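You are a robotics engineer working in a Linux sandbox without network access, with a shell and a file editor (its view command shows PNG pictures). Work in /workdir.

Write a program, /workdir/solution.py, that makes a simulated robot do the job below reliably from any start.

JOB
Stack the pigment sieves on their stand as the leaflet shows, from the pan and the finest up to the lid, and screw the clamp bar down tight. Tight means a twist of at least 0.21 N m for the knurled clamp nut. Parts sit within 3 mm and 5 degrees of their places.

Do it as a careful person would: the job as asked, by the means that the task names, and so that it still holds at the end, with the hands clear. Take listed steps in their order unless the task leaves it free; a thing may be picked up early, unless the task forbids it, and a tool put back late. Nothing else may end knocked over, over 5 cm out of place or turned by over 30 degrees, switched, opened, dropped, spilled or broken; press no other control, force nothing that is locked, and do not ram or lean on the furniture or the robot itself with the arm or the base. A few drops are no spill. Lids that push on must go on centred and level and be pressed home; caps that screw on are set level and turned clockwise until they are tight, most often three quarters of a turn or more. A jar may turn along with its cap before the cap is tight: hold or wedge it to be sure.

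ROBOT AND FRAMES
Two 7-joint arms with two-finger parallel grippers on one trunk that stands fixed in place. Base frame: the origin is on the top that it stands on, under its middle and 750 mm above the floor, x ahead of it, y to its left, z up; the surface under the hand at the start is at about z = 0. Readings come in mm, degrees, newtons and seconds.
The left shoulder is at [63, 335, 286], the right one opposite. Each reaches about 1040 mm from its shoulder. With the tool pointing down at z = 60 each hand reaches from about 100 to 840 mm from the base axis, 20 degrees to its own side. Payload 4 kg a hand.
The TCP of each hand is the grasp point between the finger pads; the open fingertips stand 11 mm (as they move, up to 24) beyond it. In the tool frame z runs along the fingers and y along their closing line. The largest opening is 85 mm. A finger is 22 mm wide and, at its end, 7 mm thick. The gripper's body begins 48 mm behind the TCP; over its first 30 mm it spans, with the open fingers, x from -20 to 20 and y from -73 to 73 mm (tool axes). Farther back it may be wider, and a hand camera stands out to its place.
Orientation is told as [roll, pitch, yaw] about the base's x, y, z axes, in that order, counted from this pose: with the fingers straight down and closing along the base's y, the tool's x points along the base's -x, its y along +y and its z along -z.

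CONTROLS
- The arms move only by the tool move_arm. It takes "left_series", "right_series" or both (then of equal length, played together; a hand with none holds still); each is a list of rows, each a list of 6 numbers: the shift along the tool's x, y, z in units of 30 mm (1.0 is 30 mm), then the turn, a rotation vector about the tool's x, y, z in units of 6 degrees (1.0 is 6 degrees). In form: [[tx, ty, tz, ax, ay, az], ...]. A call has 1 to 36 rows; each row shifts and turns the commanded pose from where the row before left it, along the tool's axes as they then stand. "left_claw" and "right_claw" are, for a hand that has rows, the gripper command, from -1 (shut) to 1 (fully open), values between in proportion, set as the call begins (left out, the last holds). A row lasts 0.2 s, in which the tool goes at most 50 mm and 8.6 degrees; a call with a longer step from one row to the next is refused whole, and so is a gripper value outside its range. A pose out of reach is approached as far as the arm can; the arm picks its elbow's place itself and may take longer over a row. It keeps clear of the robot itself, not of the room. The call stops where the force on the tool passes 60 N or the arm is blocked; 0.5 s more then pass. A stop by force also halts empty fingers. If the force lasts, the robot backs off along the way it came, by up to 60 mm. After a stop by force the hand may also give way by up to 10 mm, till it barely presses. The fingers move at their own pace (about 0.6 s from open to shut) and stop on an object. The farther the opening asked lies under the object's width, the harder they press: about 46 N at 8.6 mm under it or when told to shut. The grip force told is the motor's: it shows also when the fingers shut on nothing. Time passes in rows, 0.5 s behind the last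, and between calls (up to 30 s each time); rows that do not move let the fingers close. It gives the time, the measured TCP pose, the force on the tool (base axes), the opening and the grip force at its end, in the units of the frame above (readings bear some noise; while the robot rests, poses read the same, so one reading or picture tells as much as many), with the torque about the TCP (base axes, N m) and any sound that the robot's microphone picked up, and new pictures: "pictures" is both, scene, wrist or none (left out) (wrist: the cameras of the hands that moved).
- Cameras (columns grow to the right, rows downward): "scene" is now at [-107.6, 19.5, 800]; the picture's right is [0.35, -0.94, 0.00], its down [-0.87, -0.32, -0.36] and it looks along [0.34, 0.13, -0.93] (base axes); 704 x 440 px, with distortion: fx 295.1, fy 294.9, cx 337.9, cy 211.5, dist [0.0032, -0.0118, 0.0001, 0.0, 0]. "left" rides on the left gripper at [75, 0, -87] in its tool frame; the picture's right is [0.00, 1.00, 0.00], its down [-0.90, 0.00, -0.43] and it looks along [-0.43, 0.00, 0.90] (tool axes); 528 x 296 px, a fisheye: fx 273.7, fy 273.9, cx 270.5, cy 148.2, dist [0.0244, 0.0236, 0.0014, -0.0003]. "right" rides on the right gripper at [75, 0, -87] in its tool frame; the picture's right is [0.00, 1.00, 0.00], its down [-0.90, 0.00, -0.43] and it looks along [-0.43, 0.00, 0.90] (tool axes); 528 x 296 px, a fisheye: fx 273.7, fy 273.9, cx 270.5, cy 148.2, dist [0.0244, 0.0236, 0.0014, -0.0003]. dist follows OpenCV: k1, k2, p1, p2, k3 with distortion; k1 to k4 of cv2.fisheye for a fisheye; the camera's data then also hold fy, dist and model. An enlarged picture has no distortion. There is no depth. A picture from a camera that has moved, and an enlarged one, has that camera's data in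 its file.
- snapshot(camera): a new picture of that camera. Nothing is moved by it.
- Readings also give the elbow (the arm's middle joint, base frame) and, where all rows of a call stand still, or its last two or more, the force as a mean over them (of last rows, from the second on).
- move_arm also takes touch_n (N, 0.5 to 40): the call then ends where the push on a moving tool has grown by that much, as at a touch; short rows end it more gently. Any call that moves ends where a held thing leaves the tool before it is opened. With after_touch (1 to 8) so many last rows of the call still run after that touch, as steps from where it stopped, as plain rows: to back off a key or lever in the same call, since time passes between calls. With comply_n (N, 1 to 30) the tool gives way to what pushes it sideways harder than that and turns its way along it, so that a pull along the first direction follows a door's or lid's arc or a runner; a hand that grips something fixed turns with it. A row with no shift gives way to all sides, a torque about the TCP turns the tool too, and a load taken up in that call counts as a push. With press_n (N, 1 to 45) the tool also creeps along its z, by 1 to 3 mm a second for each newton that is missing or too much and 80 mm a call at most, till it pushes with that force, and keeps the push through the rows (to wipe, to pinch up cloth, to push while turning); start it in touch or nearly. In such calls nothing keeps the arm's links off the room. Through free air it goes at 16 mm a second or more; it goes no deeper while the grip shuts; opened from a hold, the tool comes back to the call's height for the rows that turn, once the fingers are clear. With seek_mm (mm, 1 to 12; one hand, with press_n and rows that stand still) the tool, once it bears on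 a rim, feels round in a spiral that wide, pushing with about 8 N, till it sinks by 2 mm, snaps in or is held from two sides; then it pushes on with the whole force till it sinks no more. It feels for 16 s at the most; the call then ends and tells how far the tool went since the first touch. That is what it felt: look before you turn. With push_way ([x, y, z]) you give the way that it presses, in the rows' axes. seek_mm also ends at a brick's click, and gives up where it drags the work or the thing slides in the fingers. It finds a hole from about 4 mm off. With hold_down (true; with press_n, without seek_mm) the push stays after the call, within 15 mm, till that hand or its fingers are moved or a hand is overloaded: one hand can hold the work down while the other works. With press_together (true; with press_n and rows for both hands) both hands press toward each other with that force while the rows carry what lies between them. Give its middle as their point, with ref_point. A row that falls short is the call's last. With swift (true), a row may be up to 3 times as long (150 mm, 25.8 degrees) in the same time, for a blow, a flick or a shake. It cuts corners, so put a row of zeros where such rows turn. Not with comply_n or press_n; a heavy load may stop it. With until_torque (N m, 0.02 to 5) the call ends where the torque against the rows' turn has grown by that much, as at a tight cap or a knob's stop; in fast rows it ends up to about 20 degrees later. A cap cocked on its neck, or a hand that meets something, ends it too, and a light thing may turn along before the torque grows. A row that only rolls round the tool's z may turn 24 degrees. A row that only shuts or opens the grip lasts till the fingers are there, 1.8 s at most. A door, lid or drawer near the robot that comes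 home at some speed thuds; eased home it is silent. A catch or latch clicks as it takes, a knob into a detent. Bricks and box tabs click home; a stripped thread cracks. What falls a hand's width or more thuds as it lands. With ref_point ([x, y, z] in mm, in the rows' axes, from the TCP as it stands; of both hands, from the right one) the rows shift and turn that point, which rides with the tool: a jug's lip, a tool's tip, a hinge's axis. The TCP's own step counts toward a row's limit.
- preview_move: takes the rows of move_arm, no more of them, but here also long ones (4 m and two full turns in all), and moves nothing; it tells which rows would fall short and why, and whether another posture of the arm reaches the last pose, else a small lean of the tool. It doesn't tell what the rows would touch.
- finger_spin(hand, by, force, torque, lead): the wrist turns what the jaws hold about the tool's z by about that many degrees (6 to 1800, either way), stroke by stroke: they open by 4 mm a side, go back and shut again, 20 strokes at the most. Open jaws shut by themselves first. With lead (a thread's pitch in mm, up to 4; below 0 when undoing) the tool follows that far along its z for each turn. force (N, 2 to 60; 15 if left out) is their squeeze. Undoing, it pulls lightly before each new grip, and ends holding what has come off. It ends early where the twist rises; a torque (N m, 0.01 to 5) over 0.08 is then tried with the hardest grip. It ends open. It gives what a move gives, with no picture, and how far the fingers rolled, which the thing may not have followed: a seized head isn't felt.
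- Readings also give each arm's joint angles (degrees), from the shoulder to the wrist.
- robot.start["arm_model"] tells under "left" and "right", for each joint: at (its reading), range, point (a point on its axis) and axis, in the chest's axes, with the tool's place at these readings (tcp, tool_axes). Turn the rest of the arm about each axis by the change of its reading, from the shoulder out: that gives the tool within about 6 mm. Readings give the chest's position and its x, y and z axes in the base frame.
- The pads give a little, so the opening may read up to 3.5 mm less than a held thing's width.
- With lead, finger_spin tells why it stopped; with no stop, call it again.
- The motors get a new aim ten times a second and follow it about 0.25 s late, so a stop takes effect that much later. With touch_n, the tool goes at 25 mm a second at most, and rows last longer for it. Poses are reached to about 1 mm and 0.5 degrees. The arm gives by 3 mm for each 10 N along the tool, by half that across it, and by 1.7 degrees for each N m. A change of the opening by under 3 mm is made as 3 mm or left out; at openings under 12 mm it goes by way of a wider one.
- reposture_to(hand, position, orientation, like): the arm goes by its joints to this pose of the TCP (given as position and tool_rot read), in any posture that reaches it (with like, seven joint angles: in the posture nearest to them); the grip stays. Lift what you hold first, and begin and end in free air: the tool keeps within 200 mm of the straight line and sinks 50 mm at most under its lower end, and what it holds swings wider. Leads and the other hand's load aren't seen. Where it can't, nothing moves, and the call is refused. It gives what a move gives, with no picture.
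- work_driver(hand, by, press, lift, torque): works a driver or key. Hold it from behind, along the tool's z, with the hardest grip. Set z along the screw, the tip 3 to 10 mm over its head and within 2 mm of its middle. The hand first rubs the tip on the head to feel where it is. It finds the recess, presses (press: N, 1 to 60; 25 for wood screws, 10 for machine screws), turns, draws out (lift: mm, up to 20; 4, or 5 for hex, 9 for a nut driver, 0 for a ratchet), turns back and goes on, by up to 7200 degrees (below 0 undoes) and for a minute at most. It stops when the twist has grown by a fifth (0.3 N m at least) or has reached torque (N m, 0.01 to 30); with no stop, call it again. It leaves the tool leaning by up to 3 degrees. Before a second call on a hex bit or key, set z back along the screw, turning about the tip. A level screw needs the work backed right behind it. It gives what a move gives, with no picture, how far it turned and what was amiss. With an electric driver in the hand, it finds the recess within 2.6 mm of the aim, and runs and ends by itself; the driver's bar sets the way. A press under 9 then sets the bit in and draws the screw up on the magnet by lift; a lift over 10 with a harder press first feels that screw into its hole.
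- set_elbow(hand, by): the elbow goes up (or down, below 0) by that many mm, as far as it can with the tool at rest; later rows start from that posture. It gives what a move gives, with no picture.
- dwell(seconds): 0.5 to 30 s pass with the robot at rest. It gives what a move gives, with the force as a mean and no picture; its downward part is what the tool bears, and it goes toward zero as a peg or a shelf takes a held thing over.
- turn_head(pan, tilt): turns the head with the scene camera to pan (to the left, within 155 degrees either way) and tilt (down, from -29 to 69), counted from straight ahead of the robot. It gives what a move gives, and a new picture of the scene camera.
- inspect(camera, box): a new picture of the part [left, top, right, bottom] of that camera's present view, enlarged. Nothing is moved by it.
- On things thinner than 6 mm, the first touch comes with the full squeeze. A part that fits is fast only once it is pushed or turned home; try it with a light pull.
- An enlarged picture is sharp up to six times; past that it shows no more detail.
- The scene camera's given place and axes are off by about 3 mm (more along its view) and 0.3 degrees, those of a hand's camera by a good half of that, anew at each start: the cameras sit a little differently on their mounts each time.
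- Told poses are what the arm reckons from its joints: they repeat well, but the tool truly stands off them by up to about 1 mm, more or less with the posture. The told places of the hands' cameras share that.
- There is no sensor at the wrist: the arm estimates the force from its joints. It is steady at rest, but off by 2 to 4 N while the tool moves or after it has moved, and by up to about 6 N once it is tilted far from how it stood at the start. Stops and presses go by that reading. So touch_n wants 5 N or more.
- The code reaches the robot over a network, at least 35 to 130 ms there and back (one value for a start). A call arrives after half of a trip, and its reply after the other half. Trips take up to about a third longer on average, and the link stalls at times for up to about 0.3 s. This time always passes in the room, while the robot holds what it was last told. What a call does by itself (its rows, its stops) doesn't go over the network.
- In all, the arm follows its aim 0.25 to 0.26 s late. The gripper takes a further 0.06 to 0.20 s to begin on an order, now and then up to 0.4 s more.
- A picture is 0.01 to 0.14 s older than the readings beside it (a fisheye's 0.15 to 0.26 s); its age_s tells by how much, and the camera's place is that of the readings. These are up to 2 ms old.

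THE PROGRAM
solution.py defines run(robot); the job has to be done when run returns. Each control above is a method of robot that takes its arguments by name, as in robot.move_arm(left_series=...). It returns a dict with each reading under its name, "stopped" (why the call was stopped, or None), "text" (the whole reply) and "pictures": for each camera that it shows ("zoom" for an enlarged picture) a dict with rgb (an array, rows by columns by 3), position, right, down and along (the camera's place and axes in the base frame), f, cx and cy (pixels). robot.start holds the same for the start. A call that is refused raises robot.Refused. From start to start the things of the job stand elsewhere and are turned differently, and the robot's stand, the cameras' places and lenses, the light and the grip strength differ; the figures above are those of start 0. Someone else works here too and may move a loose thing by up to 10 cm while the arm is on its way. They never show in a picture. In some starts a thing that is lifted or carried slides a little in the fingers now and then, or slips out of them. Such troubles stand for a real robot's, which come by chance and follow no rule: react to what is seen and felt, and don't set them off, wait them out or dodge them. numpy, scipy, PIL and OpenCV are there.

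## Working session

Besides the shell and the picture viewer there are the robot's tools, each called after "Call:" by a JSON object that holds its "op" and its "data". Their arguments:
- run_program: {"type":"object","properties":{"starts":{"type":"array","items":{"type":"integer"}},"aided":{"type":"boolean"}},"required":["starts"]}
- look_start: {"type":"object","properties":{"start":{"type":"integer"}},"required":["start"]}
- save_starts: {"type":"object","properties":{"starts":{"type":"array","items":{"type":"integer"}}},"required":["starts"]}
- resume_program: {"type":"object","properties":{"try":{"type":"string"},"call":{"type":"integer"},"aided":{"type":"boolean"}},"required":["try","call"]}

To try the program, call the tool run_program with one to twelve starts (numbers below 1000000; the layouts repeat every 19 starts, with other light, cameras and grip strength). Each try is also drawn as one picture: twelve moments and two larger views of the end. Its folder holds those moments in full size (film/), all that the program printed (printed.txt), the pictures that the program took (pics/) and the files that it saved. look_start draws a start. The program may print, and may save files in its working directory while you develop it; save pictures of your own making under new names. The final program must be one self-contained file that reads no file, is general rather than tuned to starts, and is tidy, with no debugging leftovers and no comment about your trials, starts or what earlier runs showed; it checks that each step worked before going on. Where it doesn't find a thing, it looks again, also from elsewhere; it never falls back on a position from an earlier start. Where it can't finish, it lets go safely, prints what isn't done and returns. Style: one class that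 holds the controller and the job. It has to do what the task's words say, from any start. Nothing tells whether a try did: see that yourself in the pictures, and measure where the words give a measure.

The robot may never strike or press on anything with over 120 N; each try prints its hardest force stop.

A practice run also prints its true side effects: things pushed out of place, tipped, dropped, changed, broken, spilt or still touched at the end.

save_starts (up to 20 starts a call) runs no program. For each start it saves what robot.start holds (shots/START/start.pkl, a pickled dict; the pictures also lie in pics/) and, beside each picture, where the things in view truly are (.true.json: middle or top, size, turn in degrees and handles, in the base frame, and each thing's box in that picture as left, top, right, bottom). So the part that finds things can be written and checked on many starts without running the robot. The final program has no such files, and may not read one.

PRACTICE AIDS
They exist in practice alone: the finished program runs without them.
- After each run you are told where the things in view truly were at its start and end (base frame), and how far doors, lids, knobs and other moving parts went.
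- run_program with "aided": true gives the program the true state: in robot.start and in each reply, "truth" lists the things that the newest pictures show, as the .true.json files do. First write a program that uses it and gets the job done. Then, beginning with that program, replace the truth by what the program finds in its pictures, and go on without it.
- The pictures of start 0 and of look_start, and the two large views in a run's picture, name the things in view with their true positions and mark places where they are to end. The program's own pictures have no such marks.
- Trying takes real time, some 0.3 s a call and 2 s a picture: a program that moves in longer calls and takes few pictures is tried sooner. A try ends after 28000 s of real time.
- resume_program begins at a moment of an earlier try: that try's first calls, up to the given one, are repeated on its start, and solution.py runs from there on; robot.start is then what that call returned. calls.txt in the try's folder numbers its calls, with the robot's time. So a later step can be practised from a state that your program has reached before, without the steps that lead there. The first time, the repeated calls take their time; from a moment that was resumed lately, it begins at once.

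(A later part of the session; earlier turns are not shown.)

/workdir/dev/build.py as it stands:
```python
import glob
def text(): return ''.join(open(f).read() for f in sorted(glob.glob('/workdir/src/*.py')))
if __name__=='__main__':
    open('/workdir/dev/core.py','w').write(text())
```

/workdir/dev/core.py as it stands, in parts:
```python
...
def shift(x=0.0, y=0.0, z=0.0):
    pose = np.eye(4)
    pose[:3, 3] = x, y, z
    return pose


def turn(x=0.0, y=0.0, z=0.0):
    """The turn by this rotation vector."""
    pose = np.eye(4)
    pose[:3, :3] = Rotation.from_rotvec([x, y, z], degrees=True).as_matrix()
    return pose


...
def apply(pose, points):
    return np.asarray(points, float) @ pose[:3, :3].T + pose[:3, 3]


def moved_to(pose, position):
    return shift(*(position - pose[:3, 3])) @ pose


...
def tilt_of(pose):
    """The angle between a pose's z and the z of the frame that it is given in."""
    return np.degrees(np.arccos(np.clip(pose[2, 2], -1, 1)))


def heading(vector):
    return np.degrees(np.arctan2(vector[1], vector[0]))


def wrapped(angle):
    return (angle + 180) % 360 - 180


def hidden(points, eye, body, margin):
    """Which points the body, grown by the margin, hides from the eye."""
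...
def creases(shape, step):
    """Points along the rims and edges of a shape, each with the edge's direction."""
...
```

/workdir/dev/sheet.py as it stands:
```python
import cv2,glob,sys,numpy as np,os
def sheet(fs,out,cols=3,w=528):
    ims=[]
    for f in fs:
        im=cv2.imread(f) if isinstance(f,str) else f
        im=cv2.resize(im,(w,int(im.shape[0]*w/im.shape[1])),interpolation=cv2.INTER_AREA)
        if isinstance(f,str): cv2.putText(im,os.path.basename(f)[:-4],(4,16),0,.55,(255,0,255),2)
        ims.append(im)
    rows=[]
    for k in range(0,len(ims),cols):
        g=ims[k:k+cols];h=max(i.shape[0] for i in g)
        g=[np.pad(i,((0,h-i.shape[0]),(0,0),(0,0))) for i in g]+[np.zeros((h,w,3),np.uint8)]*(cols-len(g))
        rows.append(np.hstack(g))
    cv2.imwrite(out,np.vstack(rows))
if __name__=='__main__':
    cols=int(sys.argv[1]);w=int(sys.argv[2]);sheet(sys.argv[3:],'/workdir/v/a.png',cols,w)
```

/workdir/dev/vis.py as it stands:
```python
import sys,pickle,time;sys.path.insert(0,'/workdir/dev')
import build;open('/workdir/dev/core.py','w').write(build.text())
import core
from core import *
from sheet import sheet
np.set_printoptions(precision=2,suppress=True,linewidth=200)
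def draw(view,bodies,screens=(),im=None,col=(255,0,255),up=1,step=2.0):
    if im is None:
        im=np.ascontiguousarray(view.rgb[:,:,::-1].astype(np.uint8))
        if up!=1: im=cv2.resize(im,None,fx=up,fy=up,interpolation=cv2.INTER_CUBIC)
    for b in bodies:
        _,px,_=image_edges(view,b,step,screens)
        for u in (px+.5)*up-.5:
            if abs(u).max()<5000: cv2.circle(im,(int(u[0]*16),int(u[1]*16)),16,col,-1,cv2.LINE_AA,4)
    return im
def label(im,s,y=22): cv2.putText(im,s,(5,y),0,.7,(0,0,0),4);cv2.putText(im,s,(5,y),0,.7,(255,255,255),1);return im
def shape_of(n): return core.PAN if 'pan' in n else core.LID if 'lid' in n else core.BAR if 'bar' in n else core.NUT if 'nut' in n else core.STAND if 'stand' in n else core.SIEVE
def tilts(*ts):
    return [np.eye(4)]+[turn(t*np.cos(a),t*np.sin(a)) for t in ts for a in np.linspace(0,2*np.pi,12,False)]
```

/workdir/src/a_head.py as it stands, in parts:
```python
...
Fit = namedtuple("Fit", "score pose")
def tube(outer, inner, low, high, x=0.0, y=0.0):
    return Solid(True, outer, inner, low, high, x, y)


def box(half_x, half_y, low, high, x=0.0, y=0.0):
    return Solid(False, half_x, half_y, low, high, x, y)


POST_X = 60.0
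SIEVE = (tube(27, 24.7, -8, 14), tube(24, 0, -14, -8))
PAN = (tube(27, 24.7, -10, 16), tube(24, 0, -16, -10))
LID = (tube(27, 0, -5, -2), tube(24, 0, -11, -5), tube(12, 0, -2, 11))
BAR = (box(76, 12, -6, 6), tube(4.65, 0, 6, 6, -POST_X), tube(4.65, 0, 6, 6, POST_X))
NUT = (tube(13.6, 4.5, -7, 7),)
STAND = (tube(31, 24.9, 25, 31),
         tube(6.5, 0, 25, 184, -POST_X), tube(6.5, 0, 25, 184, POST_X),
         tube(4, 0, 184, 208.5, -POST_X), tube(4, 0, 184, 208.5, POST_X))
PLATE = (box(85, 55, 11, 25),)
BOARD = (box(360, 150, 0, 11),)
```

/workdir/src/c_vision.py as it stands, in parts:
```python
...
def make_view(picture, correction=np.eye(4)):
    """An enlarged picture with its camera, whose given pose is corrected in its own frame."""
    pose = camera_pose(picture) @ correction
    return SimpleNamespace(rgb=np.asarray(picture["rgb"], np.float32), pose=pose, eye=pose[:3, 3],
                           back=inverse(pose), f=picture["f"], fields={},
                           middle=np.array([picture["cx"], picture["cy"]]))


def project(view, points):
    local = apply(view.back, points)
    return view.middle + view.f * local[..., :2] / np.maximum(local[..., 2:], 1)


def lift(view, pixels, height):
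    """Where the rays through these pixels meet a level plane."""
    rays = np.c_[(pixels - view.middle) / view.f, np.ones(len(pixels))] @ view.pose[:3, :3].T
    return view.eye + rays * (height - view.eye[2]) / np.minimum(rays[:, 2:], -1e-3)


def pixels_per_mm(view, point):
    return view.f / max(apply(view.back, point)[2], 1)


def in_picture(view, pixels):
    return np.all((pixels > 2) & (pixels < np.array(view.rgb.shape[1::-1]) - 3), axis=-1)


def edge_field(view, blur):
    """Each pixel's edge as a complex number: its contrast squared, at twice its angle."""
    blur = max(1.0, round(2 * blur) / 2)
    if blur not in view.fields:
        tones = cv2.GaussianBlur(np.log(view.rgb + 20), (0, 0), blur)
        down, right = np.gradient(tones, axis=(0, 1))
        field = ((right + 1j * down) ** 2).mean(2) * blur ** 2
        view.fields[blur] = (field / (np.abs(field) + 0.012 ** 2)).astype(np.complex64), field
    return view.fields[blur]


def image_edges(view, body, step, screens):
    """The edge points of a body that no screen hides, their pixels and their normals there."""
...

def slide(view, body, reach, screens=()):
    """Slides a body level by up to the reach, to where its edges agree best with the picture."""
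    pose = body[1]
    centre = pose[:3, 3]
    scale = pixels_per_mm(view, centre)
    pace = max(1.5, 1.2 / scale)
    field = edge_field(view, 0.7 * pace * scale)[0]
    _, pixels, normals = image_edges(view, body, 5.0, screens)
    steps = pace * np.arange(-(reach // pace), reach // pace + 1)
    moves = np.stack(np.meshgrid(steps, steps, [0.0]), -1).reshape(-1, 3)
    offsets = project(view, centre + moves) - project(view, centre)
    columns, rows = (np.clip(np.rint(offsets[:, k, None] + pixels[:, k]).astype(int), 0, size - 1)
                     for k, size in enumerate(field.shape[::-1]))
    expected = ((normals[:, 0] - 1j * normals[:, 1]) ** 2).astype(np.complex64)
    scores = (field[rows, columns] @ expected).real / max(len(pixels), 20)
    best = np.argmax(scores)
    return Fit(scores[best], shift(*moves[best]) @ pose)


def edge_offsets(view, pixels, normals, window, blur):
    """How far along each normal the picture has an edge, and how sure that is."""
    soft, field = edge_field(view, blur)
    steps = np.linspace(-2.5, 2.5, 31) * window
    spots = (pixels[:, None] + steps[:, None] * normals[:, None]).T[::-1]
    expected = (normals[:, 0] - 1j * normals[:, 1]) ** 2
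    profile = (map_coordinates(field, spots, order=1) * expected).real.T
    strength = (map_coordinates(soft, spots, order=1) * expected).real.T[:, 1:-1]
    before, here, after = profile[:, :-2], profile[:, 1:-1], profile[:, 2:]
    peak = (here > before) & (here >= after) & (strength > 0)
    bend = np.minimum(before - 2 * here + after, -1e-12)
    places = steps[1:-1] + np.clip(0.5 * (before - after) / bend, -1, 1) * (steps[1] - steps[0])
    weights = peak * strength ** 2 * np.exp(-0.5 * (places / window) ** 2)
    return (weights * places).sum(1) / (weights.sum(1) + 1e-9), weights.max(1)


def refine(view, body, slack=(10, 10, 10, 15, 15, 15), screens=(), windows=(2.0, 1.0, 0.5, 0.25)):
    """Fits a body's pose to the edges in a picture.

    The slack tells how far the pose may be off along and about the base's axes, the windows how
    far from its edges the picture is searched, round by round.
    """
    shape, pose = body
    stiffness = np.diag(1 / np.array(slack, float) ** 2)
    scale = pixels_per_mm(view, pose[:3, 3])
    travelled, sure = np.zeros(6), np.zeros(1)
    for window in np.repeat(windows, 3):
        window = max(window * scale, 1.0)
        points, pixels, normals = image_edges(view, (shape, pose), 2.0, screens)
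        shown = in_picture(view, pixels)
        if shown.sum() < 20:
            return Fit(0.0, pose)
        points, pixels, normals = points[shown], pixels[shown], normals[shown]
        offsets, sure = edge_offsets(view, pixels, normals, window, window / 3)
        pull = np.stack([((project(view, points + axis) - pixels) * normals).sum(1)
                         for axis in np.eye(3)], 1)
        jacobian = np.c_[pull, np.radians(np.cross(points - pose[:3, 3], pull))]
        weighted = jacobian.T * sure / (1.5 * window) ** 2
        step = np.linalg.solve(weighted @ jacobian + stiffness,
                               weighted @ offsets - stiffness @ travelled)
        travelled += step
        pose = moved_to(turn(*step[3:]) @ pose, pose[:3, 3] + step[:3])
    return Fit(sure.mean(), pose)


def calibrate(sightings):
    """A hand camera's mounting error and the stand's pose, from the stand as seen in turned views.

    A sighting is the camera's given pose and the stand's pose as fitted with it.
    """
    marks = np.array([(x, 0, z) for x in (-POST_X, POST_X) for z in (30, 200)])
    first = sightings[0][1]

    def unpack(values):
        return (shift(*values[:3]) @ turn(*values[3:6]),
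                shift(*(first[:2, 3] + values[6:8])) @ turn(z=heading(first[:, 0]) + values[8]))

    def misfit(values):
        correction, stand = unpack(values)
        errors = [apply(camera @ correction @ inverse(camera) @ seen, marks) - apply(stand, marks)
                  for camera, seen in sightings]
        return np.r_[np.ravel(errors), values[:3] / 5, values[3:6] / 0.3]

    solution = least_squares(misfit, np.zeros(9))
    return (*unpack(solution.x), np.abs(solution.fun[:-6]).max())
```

View /workdir/v/a.png

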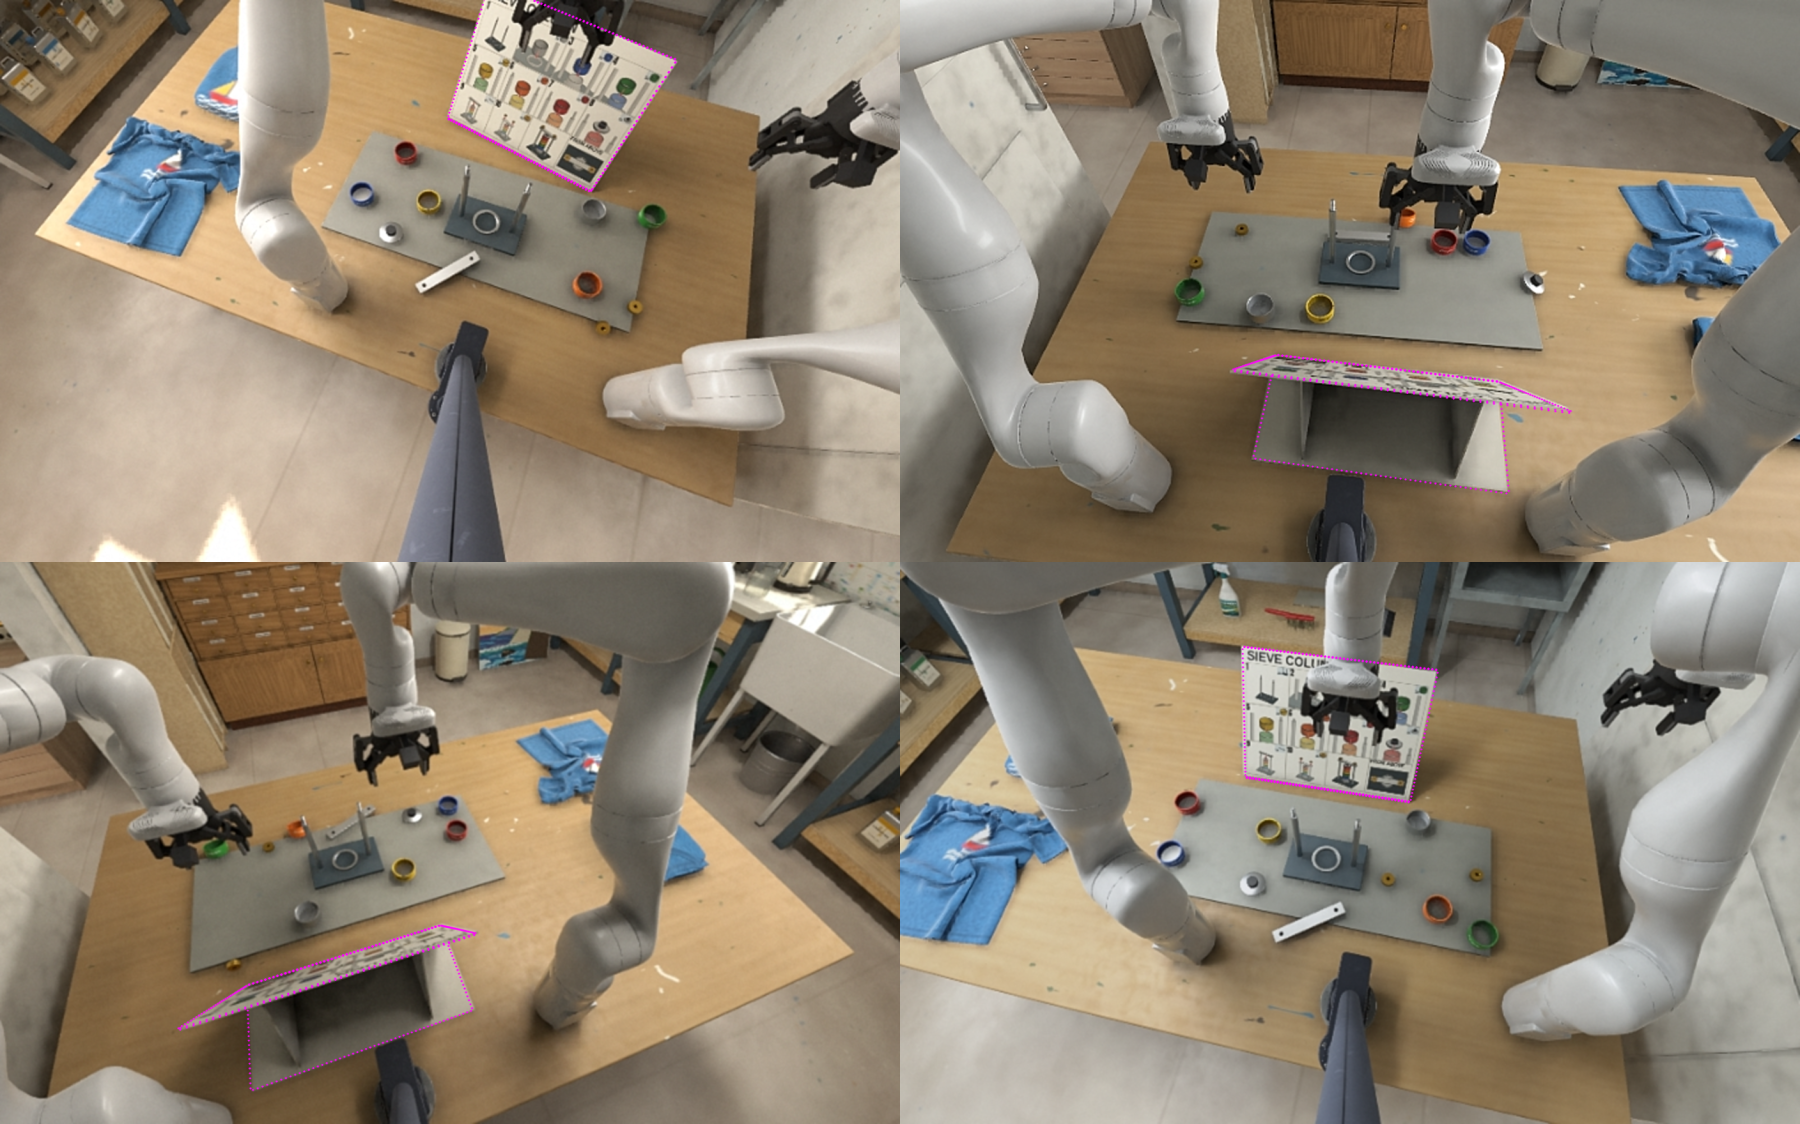

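```bash
cd /workdir && python3 - <<'E'
s=open('src/a_head.py').read()
s=s[:s.index('POST_X =')]+'''POST_X = 60.0
SIEVE = (tube(27, 24.4, -7.6, 14), tube(24.2, 0, -12, -7.6))
PAN = (tube(27, 24.5, -9.5, 16), tube(24.2, 0, -14, -9.3))
LID = (tube(27, 0, -4.8, -2.5), tube(24, 0, -9.7, -4.8), tube(11.8, 0, -2.5, 10.4))
BAR = (box(75.7, 11.8, -5.8, 6), tube(4.55, 0, 6, 6, -POST_X), tube(4.55, 0, 6, 6, POST_X))
NUT = (tube(13.8, 4.2, -3, 7), tube(8, 4.2, -7, -3))
STAND = (tube(31.2, 24.9, 25, 31),
         tube(6.5, 0, 25, 184, -POST_X), tube(6.5, 0, 25, 184, POST_X),
         tube(4, 0, 184, 208, -POST_X), tube(4, 0, 184, 208, POST_X))
PLATE = (box(85, 55, 11, 25),)
BOARD = (box(360, 150, 0, 11),)
LEAFLET = (box(210, 96, 0, 2), box(210, 1, 2, 265, 0, -93))
LEAFLET_LEAN = np.array([[1, 0, 0, 0], [0, 1, 0.577, 0], [0, 0, 1, 0], [0, 0, 0, 1]])
'''
open('src/a_head.py','w').write(s)
s=open('src/c_vision.py').read()
a=s.index('def slide');b=s.index('def edge_offsets')
s=s[:a]+'''def slide(view, body, reach, pace, screens):
    """Slides a body level by up to the reach, to where its edges agree best with the picture."""
    pose = body[1]
    scale = pixels_per_mm(view, pose[:3, 3])
    pace = max(pace, 1.2 / scale)
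    field = edge_field(view, 0.7 * pace * scale)[0]
    points, pixels, normals = image_edges(view, body, 3 * pace, screens)
    steps = pace * np.arange(-(reach // pace), reach // pace + 1)
    moves = np.stack(np.meshgrid(steps, steps), -1).reshape(-1, 2)
    rates = np.stack([project(view, points + axis) - pixels for axis in np.eye(3)[:2]])
    columns, rows = (np.clip(pixels[:, k] + 0.5 + moves @ rates[..., k], 0, size - 1).astype(int)
                     for k, size in enumerate(field.shape[::-1]))
    expected = ((normals[:, 0] - 1j * normals[:, 1]) ** 2).astype(np.complex64)
    scores = (field[rows, columns] @ expected).real / max(len(pixels), 20)
    best = np.argmax(scores)
    return Fit(scores[best], shift(*moves[best]) @ pose)


'''+s[b:]
s=s.replace('''        view.fields[blur] = (field / (np.abs(field) + 0.012 ** 2)).astype(np.complex64), field
''','''        field[[0, -1]] = field[:, [0, -1]] = 0
        view.fields[blur] = field / (np.abs(field) + 0.012 ** 2), field
''')
s=s.replace('def refine(view, body, slack=(10, 10, 10, 15, 15, 15), screens=(), windows=(2.0, 1.0, 0.5, 0.25)):','def refine(view, body, slack, screens=(), windows=(1.5, 0.8, 0.4)):')
a=s.index('def calibrate')
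s=s[:a]+'''def search(view, shape, poses, reach, slack, screens=(), pace=1.5, tries=4):
    """The best fit of a shape, begun from each of the poses."""
    rough = sorted((slide(view, (shape, pose), reach, pace, screens) for pose in poses),
                   key=lambda fit: -fit.score)
    if rough[0].score < 0.35:
        return Fit(0.0, rough[0].pose)
    windows = pace * np.array([1, 0.55, 0.3])
    return max((refine(view, (shape, fit.pose), slack, screens, windows) for fit in rough[:tries]),
               key=lambda fit: fit.score)


def busy_spots(view, centre):
    """Places on the table where edges of all directions crowd together, as they do on a part."""
    scale = pixels_per_mm(view, centre)
    field = edge_field(view, scale)[0]
    total, real, imaginary = (cv2.GaussianBlur(layer, (0, 0), 14 * scale)
                              for layer in (np.abs(field), field.real, field.imag))
    busy = total - np.hypot(real, imaginary)
    peaks = (busy == maximum_filter(busy, int(24 * scale))) & (busy > 0.08)
    return lift(view, np.argwhere(peaks)[:, ::-1], 20.0)


def colour_of(view, body, screens):
    """Hue, saturation and brightness on the last tube's or the box's faces."""
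    shape, pose = body
    solid = shape[-1] if shape is LID else shape[0]
    if solid.round:
        middle = (solid.low + solid.high) / 2
        patch = (tube(solid.a, solid.b, middle, (middle + solid.high) / 2),)
    else:
        patch = (box(solid.a / 2, solid.b / 2, solid.high, solid.high),)
    points = apply(pose, creases(patch, 2.0)[:, :3])
    shown = ~hidden(points, view.eye, body, -0.1) & in_picture(view, project(view, points))
    for screen in screens:
        shown &= ~hidden(points, view.eye, screen, 0.5)
    columns, rows = np.rint(project(view, points[shown])).astype(int).T
    rgb = np.median(view.rgb[rows, columns], axis=0) if shown.any() else np.full(3, 128)
    return cv2.cvtColor(np.float32([[rgb]]) / 255, cv2.COLOR_RGB2HSV)[0, 0]


def leanings(*tilts):
    """The upright pose and, for each of these tilts, poses that lean so in all directions."""
    poses = [np.eye(4)]
    for tilt in tilts:
        count = max(1, int(round(24 * np.sin(np.radians(tilt)) ** 0.8)))
        poses += [turn(z=360 * k / count) @ turn(x=tilt) for k in range(count)]
    return poses


def resting_poses(shape, spot):
    """The ways in which a part may lie at a busy spot."""
    if shape is BAR:
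        turns = [turn(z=angle) @ shift(x=POST_X) for angle in range(0, 360, 5)]
    else:
        turns = leanings(12, 24, *([45] if shape is NUT else []), 90, 180)
    corners = creases(shape, 6.0)[:, :3]
    return [shift(*spot[:2], 7 - apply(pose, corners)[:, 2].min()) @ pose for pose in turns]


'''+s[a:]
open('src/c_vision.py','w').write(s)
E
cat > /tmp/t6.py <<'E'
import sys,json;sys.path.insert(0,'/workdir/dev')
from vis import *
FLAT=(20,20,.5,.1,.1,10)
for s in range(19):
    d=pickle.load(open(f'/workdir/shots/{s}/start.pkl','rb'));v=make_view(d['pictures']['scene'])
    T=json.load(open(f'/workdir/shots/{s}/pics/000_scene.true.json'));T=T if isinstance(T,list) else T['things']
    g=lambda n:[t for t in T if n in t['name']][0]
    t0=time.time()
    st=search(v,STAND+PLATE,[shift(x,y)@turn(z=a) for x in range(240,700,120) for y in range(-300,301,120) for a in range(0,180,6)],62,FLAT,pace=3.5)
    t1=time.time()
    bo=search(v,BOARD,[st.pose],45,(20,20,.5,.1,.1,1),pace=3.5);
    H=[st.pose@turn(z=a)@shift(0,320)@turn(z=b)@LEAFLET_LEAN for a in range(0,360,20) for b in range(-30,31,3)]
    le=search(v,LEAFLET,H,80,FLAT,pace=6);t2=time.time()
    f=lambda F,n:(round(F.score,2),(F.pose[:2,3]-g(n)['centre'][:2]).round().tolist(),round(wrapped(2*(heading(F.pose[:,0])-g(n)['yaw']))/2,1))
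    print(s,*f(st,'stand'),*f(bo,'board'),*f(le,'leaflet'),round(t1-t0,1),round(t2-t1,1))
E
export OMP_NUM_THREADS=1 OPENBLAS_NUM_THREADS=1; time python3 /tmp/t6.py
```

```text
0 0.62 [1.0, -1.0] -0.1 0.65 [0.0, -0.0] 0.0 0.7 [2.0, -2.0] -0.5 2.0 0.7
1 0.63 [4.0, 0.0] -0.0 0.62 [2.0, 1.0] -0.2 0.66 [5.0, 1.0] -0.3 1.9 0.7
2 0.6 [-1.0, 6.0] 0.3 0.72 [-1.0, 4.0] 0.3 0.71 [1.0, 4.0] 0.8 2.0 0.7
3 0.63 [-5.0, -2.0] 0.2 0.6 [-5.0, -2.0] 0.2 0.75 [-6.0, -1.0] 0.3 2.2 0.7
4 0.6 [8.0, 0.0] 0.2 0.62 [9.0, 2.0] -0.1 0.68 [11.0, 1.0] 0.1 2.0 0.7
5 0.65 [1.0, -0.0] 0.0 0.72 [0.0, -2.0] 0.0 0.64 [45.0, -1.0] 4.8 2.3 0.8
6 0.65 [0.0, 4.0] -0.3 0.73 [-1.0, 3.0] 0.2 0.67 [2.0, 2.0] 0.6 2.2 0.7
7 0.64 [9.0, 2.0] -0.1 0.64 [9.0, 2.0] -0.2 0.72 [11.0, 1.0] -0.3 2.1 0.7
8 0.58 [-3.0, 3.0] 0.1 0.56 [-3.0, 4.0] 0.0 0.72 [-3.0, 4.0] -0.3 2.3 0.7
9 0.64 [-0.0, 1.0] 0.4 0.67 [-1.0, -0.0] 0.5 0.65 [0.0, -3.0] 0.3 1.9 0.8
10 0.65 [-5.0, 3.0] -0.2 0.68 [-5.0, 1.0] 0.0 0.7 [-2.0, 2.0] -0.5 2.5 0.8
11 0.66 [-3.0, 9.0] 0.3 0.71 [-3.0, 8.0] 0.4 0.69 [-0.0, 7.0] 0.3 2.4 0.9
12 0.65 [-4.0, -1.0] -0.0 0.72 [-5.0, -4.0] 0.1 0.69 [-2.0, -3.0] -0.2 2.2 0.8
13 0.62 [1.0, 4.0] -0.5 0.57 [1.0, 5.0] -0.3 0.69 [2.0, 4.0] -0.4 2.4 0.8
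14 0.63 [-2.0, -2.0] -0.3 0.54 [-1.0, -1.0] -0.2 0.73 [-3.0, -2.0] 0.4 2.1 0.7
15 0.59 [-5.0, 1.0] -0.3 0.63 [-6.0, 4.0] -0.4 0.72 [-1.0, 1.0] -0.3 2.3 0.9
16 0.63 [-1.0, 9.0] 0.1 0.68 [-1.0, 11.0] 0.1 0.64 [-0.0, 11.0] 0.1 2.3 0.7
17 0.63 [-4.0, 5.0] -0.3 0.64 [-4.0, 3.0] 0.1 0.68 [-1.0, 4.0] 0.2 2.0 0.8
18 0.66 [5.0, 1.0] 0.1 0.65 [5.0, 2.0] 0.2 0.76 [7.0, 2.0] -0.2 1.9 0.6
real	0m55.662s
user	0m55.285s
sys	0m0.128s
```

```bash
cd /workdir && cat > /tmp/t7.py <<'E'
import sys,json;sys.path.insert(0,'/workdir/dev')
from vis import *
N={PAN:'pan',SIEVE:'sieve',LID:'lid',BAR:'bar',NUT:'nut'};ims=[]
for s in (22,26):
    d=pickle.load(open(f'/workdir/runs/010_start{s}/log.pkl','rb'));T=d['truth']
    S=[t for t in T if 'stand' in t['name']][0];st=shift(*S['centre'][:2])@turn(z=S['yaw'])
    for e in d['log']:
        if e['tag']!='scenezoom':continue
        v=make_view(e['pic']);t0=time.time();sp=busy_spots(v,st[:3,3]);im=draw(v,[])
        for p in sp:
            cv2.circle(im,tuple(int(x) for x in project(v,p)),4,(0,0,255),-1)
            R={sh:search(v,sh,resting_poses(sh,p),22,(8,8,5,8,8,8),[(STAND,st)],tries=2) for sh in N}
            b=max(R,key=lambda k:R[k].score);F=R[b];t=min(T,key=lambda t:np.linalg.norm(t['centre'][:2]-F.pose[:2,3]))
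            if F.score>.4:
                print(s,np.array([R[k].score for k in N]),N[b],'|',t['name'][:12],(F.pose[:3,3]-t['centre']).round(),round(tilt_of(F.pose)),t['tilt'],colour_of(v,(b,F.pose),[(STAND,st)]))
                if F.score>.5:draw(v,[(b,F.pose)],im=im,step=5)
        print(len(sp),'spots',time.time()-t0);ims.append(im)
sheet(ims,'/workdir/v/a.png',2,704)
E
export OMP_NUM_THREADS=1 OPENBLAS_NUM_THREADS=1; time python3 /tmp/t7.py
```

```text
22 [0.   0.   0.   0.49 0.53] nut | yellow test  [114. 134.  -4.] 101 0 [36.    0.2   0.78]
22 [0.   0.   0.   0.44 0.  ] bar | pigment siev [ -94.   35. -120.] 15 0 [37.71  0.19  0.74]
22 [0.   0.   0.3  0.51 0.44] bar | pigment siev [-100.  -22. -118.] 17 0 [34.78  0.19  0.71]
22 [0.   0.   0.24 0.   0.67] nut | pigment siev [ -86.    8. -114.] 96 0 [36.8   0.19  0.76]
22 [0.   0.   0.27 0.4  0.41] nut | pigment siev [ -93.  -85. -112.] 93 0 [37.94  0.19  0.7 ]
22 [0.   0.   0.   0.   0.42] nut | red test sie [181. 264.  -6.] 47 0 [32.44  0.48  0.55]
22 [0.   0.   0.   0.49 0.41] bar | pigment siev [ -99.  -24. -120.] 16 0 [36.52  0.19  0.71]
22 [0.   0.   0.22 0.   0.74] nut | red test sie [166. 298.  -6.] 47 0 [205.16   0.67   0.09]
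22 [0.   0.   0.   0.   0.69] nut | pigment siev [ 98. -31.  15.] 88 0 [0.  0.  0.5]
22 [0.59 0.68 0.54 0.   0.52] sieve | yellow test  [-2.  5. -5.] 0 0 [44.65  0.77  0.44]
22 [0.   0.   0.   0.55 0.61] nut | red test sie [101. 281.  -7.] 43 0 [35.29  0.57  0.12]
22 [0.64 0.67 0.55 0.18 0.46] sieve | yellow test  [-2.  5. -5.] 0 0 [44.65  0.77  0.44]
22 [0.45 0.42 0.6  0.36 0.89] nut | pigment siev [ 61. -38.  15.] 90 0 [38.57  0.16  0.34]
22 [0.44 0.29 0.   0.   0.44] pan | pigment siev [ 13. -65.  29.] 92 0 [171.43   0.09   0.29]
22 [0.62 0.61 0.45 0.   0.49] pan | red test sie [-5.  2. -1.] 178 0 [7.62 0.64 0.39]
22 [0.62 0.61 0.43 0.   0.36] pan | red test sie [-5.  2. -0.] 178 0 [7.62 0.64 0.39]
22 [0.58 0.64 0.58 0.   0.36] sieve | sieve stand [ -7.   3. -88.] 178 0 [171.43   0.05   0.26]
22 [0.34 0.27 0.3  0.   0.66] nut | pigment siev [-7. 67. 15.] 89 0 [180.     0.13   0.22]
22 [0.55 0.53 0.72 0.3  0.56] lid | steel pan [-30.  64.   7.] 85 0 [130.     0.04   0.27]
22 [0.59 0.63 0.6  0.   0.31] sieve | sieve stand [ -7.   3. -88.] 177 0 [165.     0.06   0.26]
22 [0.43 0.49 0.56 0.46 0.52] lid | sieve stand [-32. -78. -76.] 86 0 [156.     0.07   0.3 ]
22 [0.29 0.34 0.17 0.92 0.47] bar | clamp bar [-2.  5. -5.] 12 7 [32.61  0.1   0.88]
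22 [0.49 0.4  0.28 0.   0.37] pan | blue test si [-9. -3.  3.] 5 0 [224.21   0.49   0.31]
22 [0.46 0.46 0.39 0.   0.32] sieve | blue test si [-4.  4. -3.] 2 0 [225.93   0.48   0.33]
22 [0.49 0.37 0.35 0.   0.41] pan | blue test si [-9. -4.  3.] 5 0 [224.21   0.49   0.31]
22 [0.53 0.53 0.39 0.43 0.38] pan | sieve lid [-10.  -7.  14.] 162 19 [41.38  0.35  0.33]
22 [0.31 0.39 0.24 0.   0.53] nut | clamp bar [-17. -15.   7.] 100 7 [33.53  0.5   0.27]
22 [0.29 0.38 0.21 0.77 0.2 ] bar | clamp bar [-48.  11.  -3.] 10 7 [33.91  0.1   0.87]
22 [0.54 0.53 0.79 0.   0.38] lid | sieve lid [-2.  4. -4.] 19 19 [35.    0.14  0.17]
22 [0.34 0.51 0.38 0.92 0.44] bar | clamp bar [-2.  5. -5.] 12 7 [32.61  0.1   0.88]
44 spots 20.468926429748535
22 [0.   0.   0.   0.44 0.  ] bar | pigment siev [ -94.   35. -120.] 16 0 [36.32  0.2   0.76]
22 [0.   0.   0.   0.44 0.31] bar | pigment siev [ -96.   16. -119.] 14 0 [36.8   0.19  0.76]
22 [0.   0.   0.   0.28 0.6 ] nut | pigment siev [ -84.    8. -114.] 96 0 [36.    0.19  0.76]
22 [0.   0.   0.29 0.49 0.61] nut | pigment siev [ -83.  -94. -112.] 93 0 [70.    0.06  0.18]
22 [0.25 0.41 0.6  0.39 0.72] nut | steel pan [188. -32.  -7.] 92 0 [37.06  0.2   0.68]
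22 [0.   0.   0.   0.   0.67] nut | pigment siev [ 93. -33.  15.] 87 0 [0.  0.  0.5]
22 [0.6  0.66 0.54 0.   0.46] sieve | yellow test  [-1.  5. -7.] 1 0 [44.92  0.77  0.45]
22 [0.63 0.66 0.55 0.2  0.47] sieve | yellow test  [-1.  5. -6.] 1 0 [44.92  0.77  0.45]
22 [0.54 0.29 0.19 0.45 0.78] nut | knurled clam [-7.  8.  7.] 5 0 [33.91  0.97  0.23]
22 [0.39 0.49 0.85 0.33 0.89] nut | pigment siev [ 62. -38.  15.] 90 0 [35.29  0.19  0.35]
22 [0.65 0.63 0.66 0.   0.29] lid | steel pan [ 6.  4. -7.] 176 0 [0.  0.  0.5]
22 [0.65 0.65 0.66 0.   0.29] lid | steel pan [ 6.  4. -7.] 176 0 [0.  0.  0.5]
22 [0.62 0.66 0.58 0.   0.47] sieve | sieve stand [ -7.   3. -87.] 178 0 [168.     0.07   0.28]
22 [0.5  0.6  0.63 0.31 0.64] nut | pigment siev [  0. -52.  15.] 90 0 [100.     0.04   0.27]
22 [0.35 0.33 0.55 0.   0.41] lid | steel pan [-34.  49.   7.] 95 0 [43.64  0.19  0.35]
22 [0.58 0.59 0.58 0.   0.33] sieve | sieve stand [ -6.   1. -80.] 28 0 [40.59  0.12  0.56]
22 [0.64 0.63 0.63 0.   0.36] pan | green test s [-4.  5.  2.] 175 0 [95.    0.37  0.25]
22 [0.64 0.64 0.63 0.   0.4 ] pan | green test s [-4.  5.  2.] 174 0 [95.56  0.4   0.26]
22 [0.   0.   0.   0.45 0.  ] bar | knurled clam [-65.   8.   7.] 6 0 [32.83  0.5   0.42]
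22 [0.   0.   0.   0.42 0.38] bar | sieve stand [-43.  12. -97.] 2 0 [165.     0.07   0.34]
22 [0.55 0.57 0.54 0.44 0.36] sieve | sieve stand [-34. -76. -73.] 87 0 [150.     0.05   0.3 ]
22 [0.31 0.36 0.19 0.9  0.42] bar | clamp bar [-1.  5. -7.] 13 7 [33.33  0.1   0.9 ]
22 [0.73 0.75 0.6  0.38 0.25] sieve | orange test  [-2.  4. -2.] 2 0 [21.24  0.81  0.55]
22 [0.73 0.75 0.6  0.24 0.29] sieve | orange test  [-2.  4. -2.] 2 0 [21.24  0.81  0.55]
22 [0.22 0.15 0.16 0.44 0.43] bar | knurled clam [ 22. -28.   0.] 19 21 [41.74  0.2   0.45]
22 [0.45 0.3  0.25 0.41 0.66] nut | knurled clam [  22. -109.   11.] 76 21 [32.14  0.5   0.44]
22 [0.33 0.32 0.27 0.38 0.54] nut | clamp bar [-17. -15.   6.] 100 7 [32.57  0.49  0.28]
22 [0.   0.   0.   0.26 0.83] nut | knurled clam [-4.  5.  3.] 20 21 [34.02  0.68  0.37]
22 [0.29 0.29 0.18 0.76 0.2 ] bar | clamp bar [-49.  11.  -3.] 10 7 [33.91  0.1   0.89]
22 [0.37 0.58 0.36 0.89 0.45] bar | clamp bar [-1.  5. -7.] 13 7 [33.33  0.1   0.9 ]
22 [0.42 0.6  0.52 0.   0.54] sieve | knurled clam [ -70. -212.   24.] 90 21 [32.31  0.52  0.49]
22 [0.   0.   0.54 0.   0.61] nut | knurled clam [ -72. -229.   10.] 90 21 [30.    0.18  0.76]
41 spots 20.174880027770996
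26 [0.   0.   0.   0.   0.44] nut | red test sie [ 85. -21.  -6.] 51 0 [32.9   0.17  0.73]
26 [0.   0.   0.   0.   0.48] nut | yellow test  [84. 11. -6.] 49 0 [34.29  0.15  0.71]
26 [0.   0.   0.   0.63 0.49] bar | pigment siev [ -96.  -46. -120.] 14 0 [32.31  0.15  0.68]
26 [0.  0.  0.  0.6 0. ] bar | pigment siev [ -96.  -29. -120.] 16 0 [31.2   0.14  0.68]
26 [0.   0.   0.22 0.   0.7 ] nut | red test sie [ 52. 404.  -6.] 45 0 [208.13   0.55   0.11]
26 [0.55 0.57 0.37 0.   0.41] sieve | red test sie [ 1. -5. -5.] 5 0 [3.95 0.74 0.4 ]
26 [0.6  0.66 0.29 0.   0.44] sieve | yellow test  [ 2. -4. -6.] 3 0 [43.17  0.77  0.42]
26 [0.65 0.64 0.64 0.   0.45] pan | red test sie [-0. -4. -3.] 179 0 [7.06 0.62 0.38]
26 [0.53 0.55 0.54 0.16 0.29] sieve | steel pan [ 3. -4. -2.] 176 0 [38.82  0.09  0.36]
26 [0.61 0.7  0.32 0.31 0.46] sieve | yellow test  [ 1. -4. -5.] 1 0 [42.    0.77  0.41]
26 [0.54 0.54 0.55 0.   0.27] lid | steel pan [10. -2. -9.] 172 0 [0.  0.  0.5]
26 [0.41 0.34 0.31 0.   0.53] nut | steel pan [-45. -53.  -7.] 89 0 [39.31  0.12  0.45]
26 [0.36 0.42 0.31 0.   0.7 ] nut | pigment siev [ 30. -54.  16.] 89 0 [42.    0.12  0.33]
26 [0.52 0.53 0.72 0.   0.48] lid | sieve stand [ -2.  -5. -90.] 174 0 [0.  0.  0.5]
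26 [0.28 0.54 0.51 0.36 0.4 ] sieve | pigment siev [ 9. 53. 29.] 90 0 [201.82   0.12   0.36]
26 [0.23 0.28 0.14 0.   0.44] nut | pigment siev [  6. -59.  16.] 90 0 [40.    0.08  0.28]
26 [0.48 0.56 0.87 0.   0.39] lid | sieve stand [  0.  -4. -93.] 172 0 [0.  0.  0.5]
26 [0.59 0.47 0.35 0.   0.34] pan | blue test si [-4. -9.  1.] 6 0 [224.17   0.47   0.3 ]
26 [0.   0.   0.19 0.43 0.  ] bar | sieve stand [-41.   5. -97.] 2 0 [198.     0.12   0.33]
26 [0.58 0.57 0.44 0.   0.38] pan | blue test si [-0. -4. -2.] 177 0 [226.88   0.43   0.29]
26 [0.27 0.32 0.19 0.82 0.58] bar | clamp bar [-2. -3.  1.] 9 7 [17.14  0.03  0.96]
26 [0.39 0.42 0.8  0.   0.44] lid | sieve lid [ 1. -3. -5.] 1 0 [34.29  0.08  0.16]
26 [0.33 0.41 0.19 0.76 0.44] bar | clamp bar [-33. -10.   2.] 7 7 [15.    0.03  0.95]
26 [0.25 0.32 0.25 0.   0.48] nut | clamp bar [ 21. -18.   4.] 85 7 [36.92  0.18  0.14]
26 [0.37 0.61 0.37 0.83 0.37] bar | clamp bar [-2. -4.  1.] 9 7 [17.14  0.03  0.96]
50 spots 22.889546394348145
26 [0.   0.   0.   0.   0.53] nut | yellow test  [84. 27. -7.] 52 0 [32.14  0.15  0.71]
26 [0.   0.   0.   0.55 0.44] bar | steel pan [115. -42. -13.] 13 0 [32.4   0.15  0.66]
26 [0.   0.   0.   0.33 0.62] nut | steel pan [109. -83.  -8.] 51 0 [32.5   0.15  0.65]
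26 [0.   0.   0.27 0.32 0.57] nut | orange test  [140. 113.  -4.] 89 0 [32.47  0.49  0.34]
26 [0.   0.   0.25 0.46 0.28] bar | orange test  [ -0. -69. -13.] 15 0 [33.4   0.49  0.39]
26 [0.64 0.65 0.31 0.   0.43] sieve | yellow test  [ 1. -4. -6.] 3 0 [42.96  0.77  0.41]
26 [0.55 0.58 0.58 0.16 0.43] lid | steel pan [10. -1. -9.] 172 0 [0.  0.  0.5]
26 [0.61 0.71 0.34 0.19 0.46] sieve | yellow test  [-1. -4. -2.] 1 0 [43.29  0.77  0.4 ]
26 [0.55 0.58 0.56 0.   0.3 ] sieve | steel pan [ 4. -3. -4.] 178 0 [46.67  0.09  0.37]
26 [0.64 0.68 0.52 0.   0.44] sieve | orange test  [-1. -4. -3.] 1 0 [23.08  0.8   0.45]
26 [0.64 0.68 0.54 0.   0.36] sieve | orange test  [-1. -4. -3.] 1 0 [23.08  0.8   0.45]
26 [0.33 0.18 0.35 0.   0.62] nut | pigment siev [ 30. -54.  15.] 90 0 [42.    0.13  0.29]
26 [0.4  0.34 0.44 0.39 0.44] nut | green test s [17. -9. -4.] 34 27 [102.86   0.65   0.17]
26 [0.57 0.57 0.77 0.   0.31] lid | sieve stand [ -1.  -5. -90.] 174 0 [0.  0.  0.5]
26 [0.31 0.41 0.41 0.09 0.36] lid | pigment siev [ 9. 56. 29.] 90 0 [198.     0.11   0.36]
26 [0.48 0.54 0.57 0.   0.45] lid | sieve stand [ -5. -86. -74.] 87 0 [193.85   0.1    0.26]
26 [0.51 0.52 0.85 0.   0.36] lid | sieve stand [ -0.  -4. -92.] 172 0 [0.  0.  0.5]
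26 [0.54 0.65 0.43 0.39 0.34] sieve | green test s [-5. -2.  5.] 27 27 [94.84  0.49  0.25]
26 [0.55 0.58 0.53 0.33 0.67] nut | knurled clam [64. 33.  1.] 86 0 [196.67   0.12   0.31]
26 [0.31 0.38 0.26 0.84 0.4 ] bar | clamp bar [-2. -4.  2.] 9 7 [17.14  0.03  0.96]
26 [0.17 0.18 0.22 0.21 0.68] nut | knurled clam [ 2. -3. -4.] 28 0 [40.    0.51  0.48]
26 [0.32 0.6  0.24 0.76 0.35] bar | clamp bar [-31. -10.   3.] 7 7 [16.    0.03  0.95]
26 [0.26 0.54 0.24 0.44 0.49] sieve | clamp bar [-11. -13.  26.] 84 7 [17.14  0.03  0.96]
26 [0.   0.   0.21 0.4  0.79] nut | knurled clam [-3. -3.  5.] 22 21 [36.39  0.66  0.36]
26 [0.   0.   0.   0.   0.55] nut | knurled clam [ -70. -214.   11.] 90 21 [32.22  0.48  0.44]
26 [0.33 0.53 0.38 0.84 0.37] bar | clamp bar [-2. -4.  3.] 9 7 [17.14  0.03  0.96]
44 spots 20.758217811584473
real	1m24.740s
user	1m24.167s
sys	0m0.079s
```

Call:
{"op": "save_starts", "data": {"starts": [100,101,102,103,104,105,106,107,108,109,110,111,112,113,114,115,116,117,118,119]}}

```text
shots/100: start.pkl, pics/000_scene.true.json, pics/000_right.true.json, pics/000_left.true.json
shots/101: start.pkl, pics/000_scene.true.json, pics/000_right.true.json, pics/000_left.true.json
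shots/102: start.pkl, pics/000_scene.true.json, pics/000_right.true.json, pics/000_left.true.json
shots/103: start.pkl, pics/000_scene.true.json, pics/000_right.true.json, pics/000_left.true.json
shots/104: start.pkl, pics/000_scene.true.json, pics/000_right.true.json, pics/000_left.true.json
shots/105: start.pkl, pics/000_scene.true.json, pics/000_right.true.json, pics/000_left.true.json
shots/106: start.pkl, pics/000_scene.true.json, pics/000_right.true.json, pics/000_left.true.json
shots/107: start.pkl, pics/000_scene.true.json, pics/000_right.true.json, pics/000_left.true.json
shots/108: start.pkl, pics/000_scene.true.json, pics/000_right.true.json, pics/000_left.true.json
shots/109: start.pkl, pics/000_scene.true.json, pics/000_right.true.json, pics/000_left.true.json
shots/110: start.pkl, pics/000_scene.true.json, pics/000_right.true.json, pics/000_left.true.json
shots/111: start.pkl, pics/000_scene.true.json, pics/000_right.true.json, pics/000_left.true.json
shots/112: start.pkl, pics/000_scene.true.json, pics/000_right.true.json, pics/000_left.true.json
shots/113: start.pkl, pics/000_scene.true.json, pics/000_right.true.json, pics/000_left.true.json
shots/114: start.pkl, pics/000_scene.true.json, pics/000_right.true.json, pics/000_left.true.json
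shots/115: start.pkl, pics/000_scene.true.json, pics/000_right.true.json, pics/000_left.true.json
shots/116: start.pkl, pics/000_scene.true.json, pics/000_right.true.json, pics/000_left.true.json
shots/117: start.pkl, pics/000_scene.true.json, pics/000_right.true.json, pics/000_left.true.json
shots/118: start.pkl, pics/000_scene.true.json, pics/000_right.true.json, pics/000_left.true.json
shots/119: start.pkl, pics/000_scene.true.json, pics/000_right.true.json, pics/000_left.true.json
```

```bash
cd /workdir && cat > /tmp/t8.py <<'E'
import sys,json,glob;sys.path.insert(0,'/workdir/dev')
from vis import *
St={};W=[]
def stat(v,T,tag,wb=None):
    g=lambda n:[t for t in T if n in t['name']][0]
    st=shift(*g('stand')['centre'][:2])@turn(z=g('stand')['yaw'])
    if wb is None:
        P=apply(st,[(x,y,11) for x in range(-300,301,20) for y in range(-120,121,20)]);px=project(v,P);px=px[in_picture(v,px)].astype(int)
        wb=np.median(v.rgb[px[:,1],px[:,0]],0);W.append(wb)
    rgb=v.rgb/wb*0.5;hsv=cv2.cvtColor(np.float32(rgb),cv2.COLOR_RGB2HSV)
    for t in T:
        if t['centre'][2]>40 or t['tilt']>0 or 'board' in t['name'] or 'door' in t['name']:continue
        sh=shape_of(t['name']);P=shift(*t['centre'])@turn(z=t['yaw'])
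        if not in_picture(v,project(v,t['centre'])):continue
        f=slide(v,(sh,P),12,1.5,());f=refine(v,(sh,f.pose),(5,5,1,.5,.5,2))
        if f.score<.4:continue
        so=sh[-1] if sh is LID else sh[0]
        G=apply(moved_to(np.eye(4),f.pose[:3,3]),[(x,y,0) for x in np.arange(-80,80,1.5) for y in np.arange(-80,80,1.5)])
        m=hidden(2*G-v.eye,v.eye,((so,),f.pose),-.7);px=np.rint(project(v,G[m])).astype(int);px=px[in_picture(v,px)]
        h=hsv[px[:,1],px[:,0]].copy();h[:,0]=(h[:,0]+30)%360-30
        St.setdefault((tag,t['name']),[]).append(np.percentile(h,[25,50,75],axis=0))
    P=apply(st,[(x,y,0) for x in range(-400,401,20) for y in (-200,200)]);px=project(v,P);px=px[in_picture(v,px)].astype(int)
    if len(px)>10:St.setdefault((tag,'wood'),[]).append(np.percentile(hsv[px[:,1],px[:,0]],[25,50,75],axis=0))
    return wb
for s in list(range(19))+list(range(100,120)):
    d=pickle.load(open(f'/workdir/shots/{s}/start.pkl','rb'))
    T=json.load(open(f'/workdir/shots/{s}/pics/000_scene.true.json'));T=T if isinstance(T,list) else T['things']
    stat(make_view(d['pictures']['scene']),T,'wide')
for s in (22,26,27):
    d=pickle.load(open(f'/workdir/runs/010_start{s}/log.pkl','rb'));wb=None
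    for e in d['log']:
        if e['tag']=='scenezoom':stat(make_view(e['pic']),d['truth'],'zoom')
        if e['tag']=='calib':wb=stat(make_view(e['pic']),d['truth'],'hand')
        if e['tag']=='hover':stat(make_view(e['pic']),d['truth'],'hand',wb)
for k in sorted(St,key=lambda k:k[::-1]):
    a=np.array(St[k]);q=lambda j,i:np.percentile(a[:,j,i],[3,50,97])
    print(k[0],k[1][:12],len(a),'H',q(1,0).round(),'S',q(1,1),'S25',q(0,1),'V',q(1,2))
W=np.array(W);print(W.min(0),W.max(0),(W[:,0]/W[:,2]).min(),(W[:,0]/W[:,2]).max())
E
export OMP_NUM_THREADS=1 OPENBLAS_NUM_THREADS=1; time python3 /tmp/t8.py; python3 dev/sheet.py 5 380 shots/1[01]?/pics/000_scene.png
```

```text
hand blue test si 4 H [224. 226. 227.] S [0.45 0.62 0.64] S25 [0.39 0.47 0.56] V [0.29 0.32 0.45]
wide blue test si 31 H [226. 227. 232.] S [0.35 0.5  0.61] S25 [0.07 0.4  0.51] V [0.27 0.33 0.39]
zoom blue test si 2 H [226. 227. 227.] S [0.57 0.58 0.59] S25 [0.45 0.48 0.52] V [0.31 0.32 0.32]
wide clamp bar 14 H [220. 234. 246.] S [0.03 0.04 0.12] S25 [0.02 0.03 0.11] V [0.49 0.62 0.93]
hand green test s 6 H [117. 121. 124.] S [0.5  0.54 0.57] S25 [0.43 0.46 0.53] V [0.23 0.36 0.53]
wide green test s 24 H [112. 116. 122.] S [0.37 0.45 0.51] S25 [0.3  0.35 0.41] V [0.24 0.29 0.34]
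zoom green test s 2 H [118. 119. 121.] S [0.45 0.48 0.51] S25 [0.4  0.42 0.45] V [0.34 0.35 0.36]
hand knurled clam 16 H [39. 39. 40.] S [0.69 0.71 0.76] S25 [0.6  0.68 0.74] V [0.3  0.44 0.6 ]
wide knurled clam 61 H [38. 40. 41.] S [0.58 0.62 0.68] S25 [0.44 0.56 0.63] V [0.34 0.4  0.55]
zoom knurled clam 4 H [40. 40. 40.] S [0.68 0.71 0.74] S25 [0.64 0.68 0.69] V [0.38 0.49 0.58]
hand orange test  10 H [19. 21. 23.] S [0.7  0.79 0.85] S25 [0.22 0.73 0.77] V [0.48 0.57 0.7 ]
wide orange test  27 H [19. 20. 21.] S [0.64 0.74 0.8 ] S25 [0.53 0.62 0.68] V [0.4  0.45 0.51]
zoom orange test  2 H [20. 20. 20.] S [0.74 0.77 0.81] S25 [0.67 0.68 0.69] V [0.53 0.56 0.6 ]
hand red test sie 2 H [3. 3. 3.] S [0.63 0.7  0.77] S25 [0.42 0.53 0.64] V [0.33 0.33 0.33]
wide red test sie 32 H [0. 3. 4.] S [0.5  0.62 0.69] S25 [0.38 0.48 0.54] V [0.32 0.35 0.41]
zoom red test sie 3 H [2. 3. 3.] S [0.73 0.73 0.74] S25 [0.6  0.64 0.66] V [0.32 0.33 0.35]
hand sieve lid 14 H [227. 234. 243.] S [0.07 0.09 0.1 ] S25 [0.06 0.07 0.1 ] V [0.24 0.32 0.41]
wide sieve lid 25 H [227. 232. 242.] S [0.07 0.09 0.11] S25 [0.05 0.08 0.09] V [0.27 0.38 0.47]
zoom sieve lid 3 H [233. 235. 239.] S [0.07 0.07 0.09] S25 [0.06 0.06 0.09] V [0.3  0.31 0.38]
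hand steel pan 14 H [213. 226. 232.] S [0.03 0.06 0.09] S25 [0.02 0.04 0.07] V [0.33 0.42 0.75]
wide steel pan 33 H [202. 219. 226.] S [0.03 0.05 0.1 ] S25 [0.02 0.03 0.04] V [0.29 0.34 0.38]
zoom steel pan 4 H [222. 226. 229.] S [0.03 0.05 0.07] S25 [0.02 0.03 0.05] V [0.34 0.37 0.42]
hand wood 28 H [31. 32. 34.] S [0.32 0.39 0.42] S25 [0.11 0.32 0.42] V [0.46 0.6  0.73]
wide wood 39 H [31. 33. 34.] S [0.33 0.37 0.38] S25 [0.24 0.31 0.35] V [0.54 0.62 0.7 ]
zoom wood 6 H [31. 33. 33.] S [0.36 0.37 0.39] S25 [0.29 0.32 0.38] V [0.55 0.6  0.62]
hand yellow test  14 H [42. 44. 46.] S [0.57 0.71 0.79] S25 [0.5  0.58 0.66] V [0.33 0.41 0.65]
wide yellow test  37 H [44. 45. 46.] S [0.48 0.68 0.75] S25 [0.28 0.51 0.58] V [0.35 0.41 0.5 ]
zoom yellow test  6 H [44. 45. 45.] S [0.71 0.73 0.75] S25 [0.34 0.49 0.63] V [0.34 0.4  0.45]
[106.  99.  84.] [161.  160.  148.5] 1.0 1.368932
real	0m11.183s
user	0m10.819s
sys	0m0.324s
```

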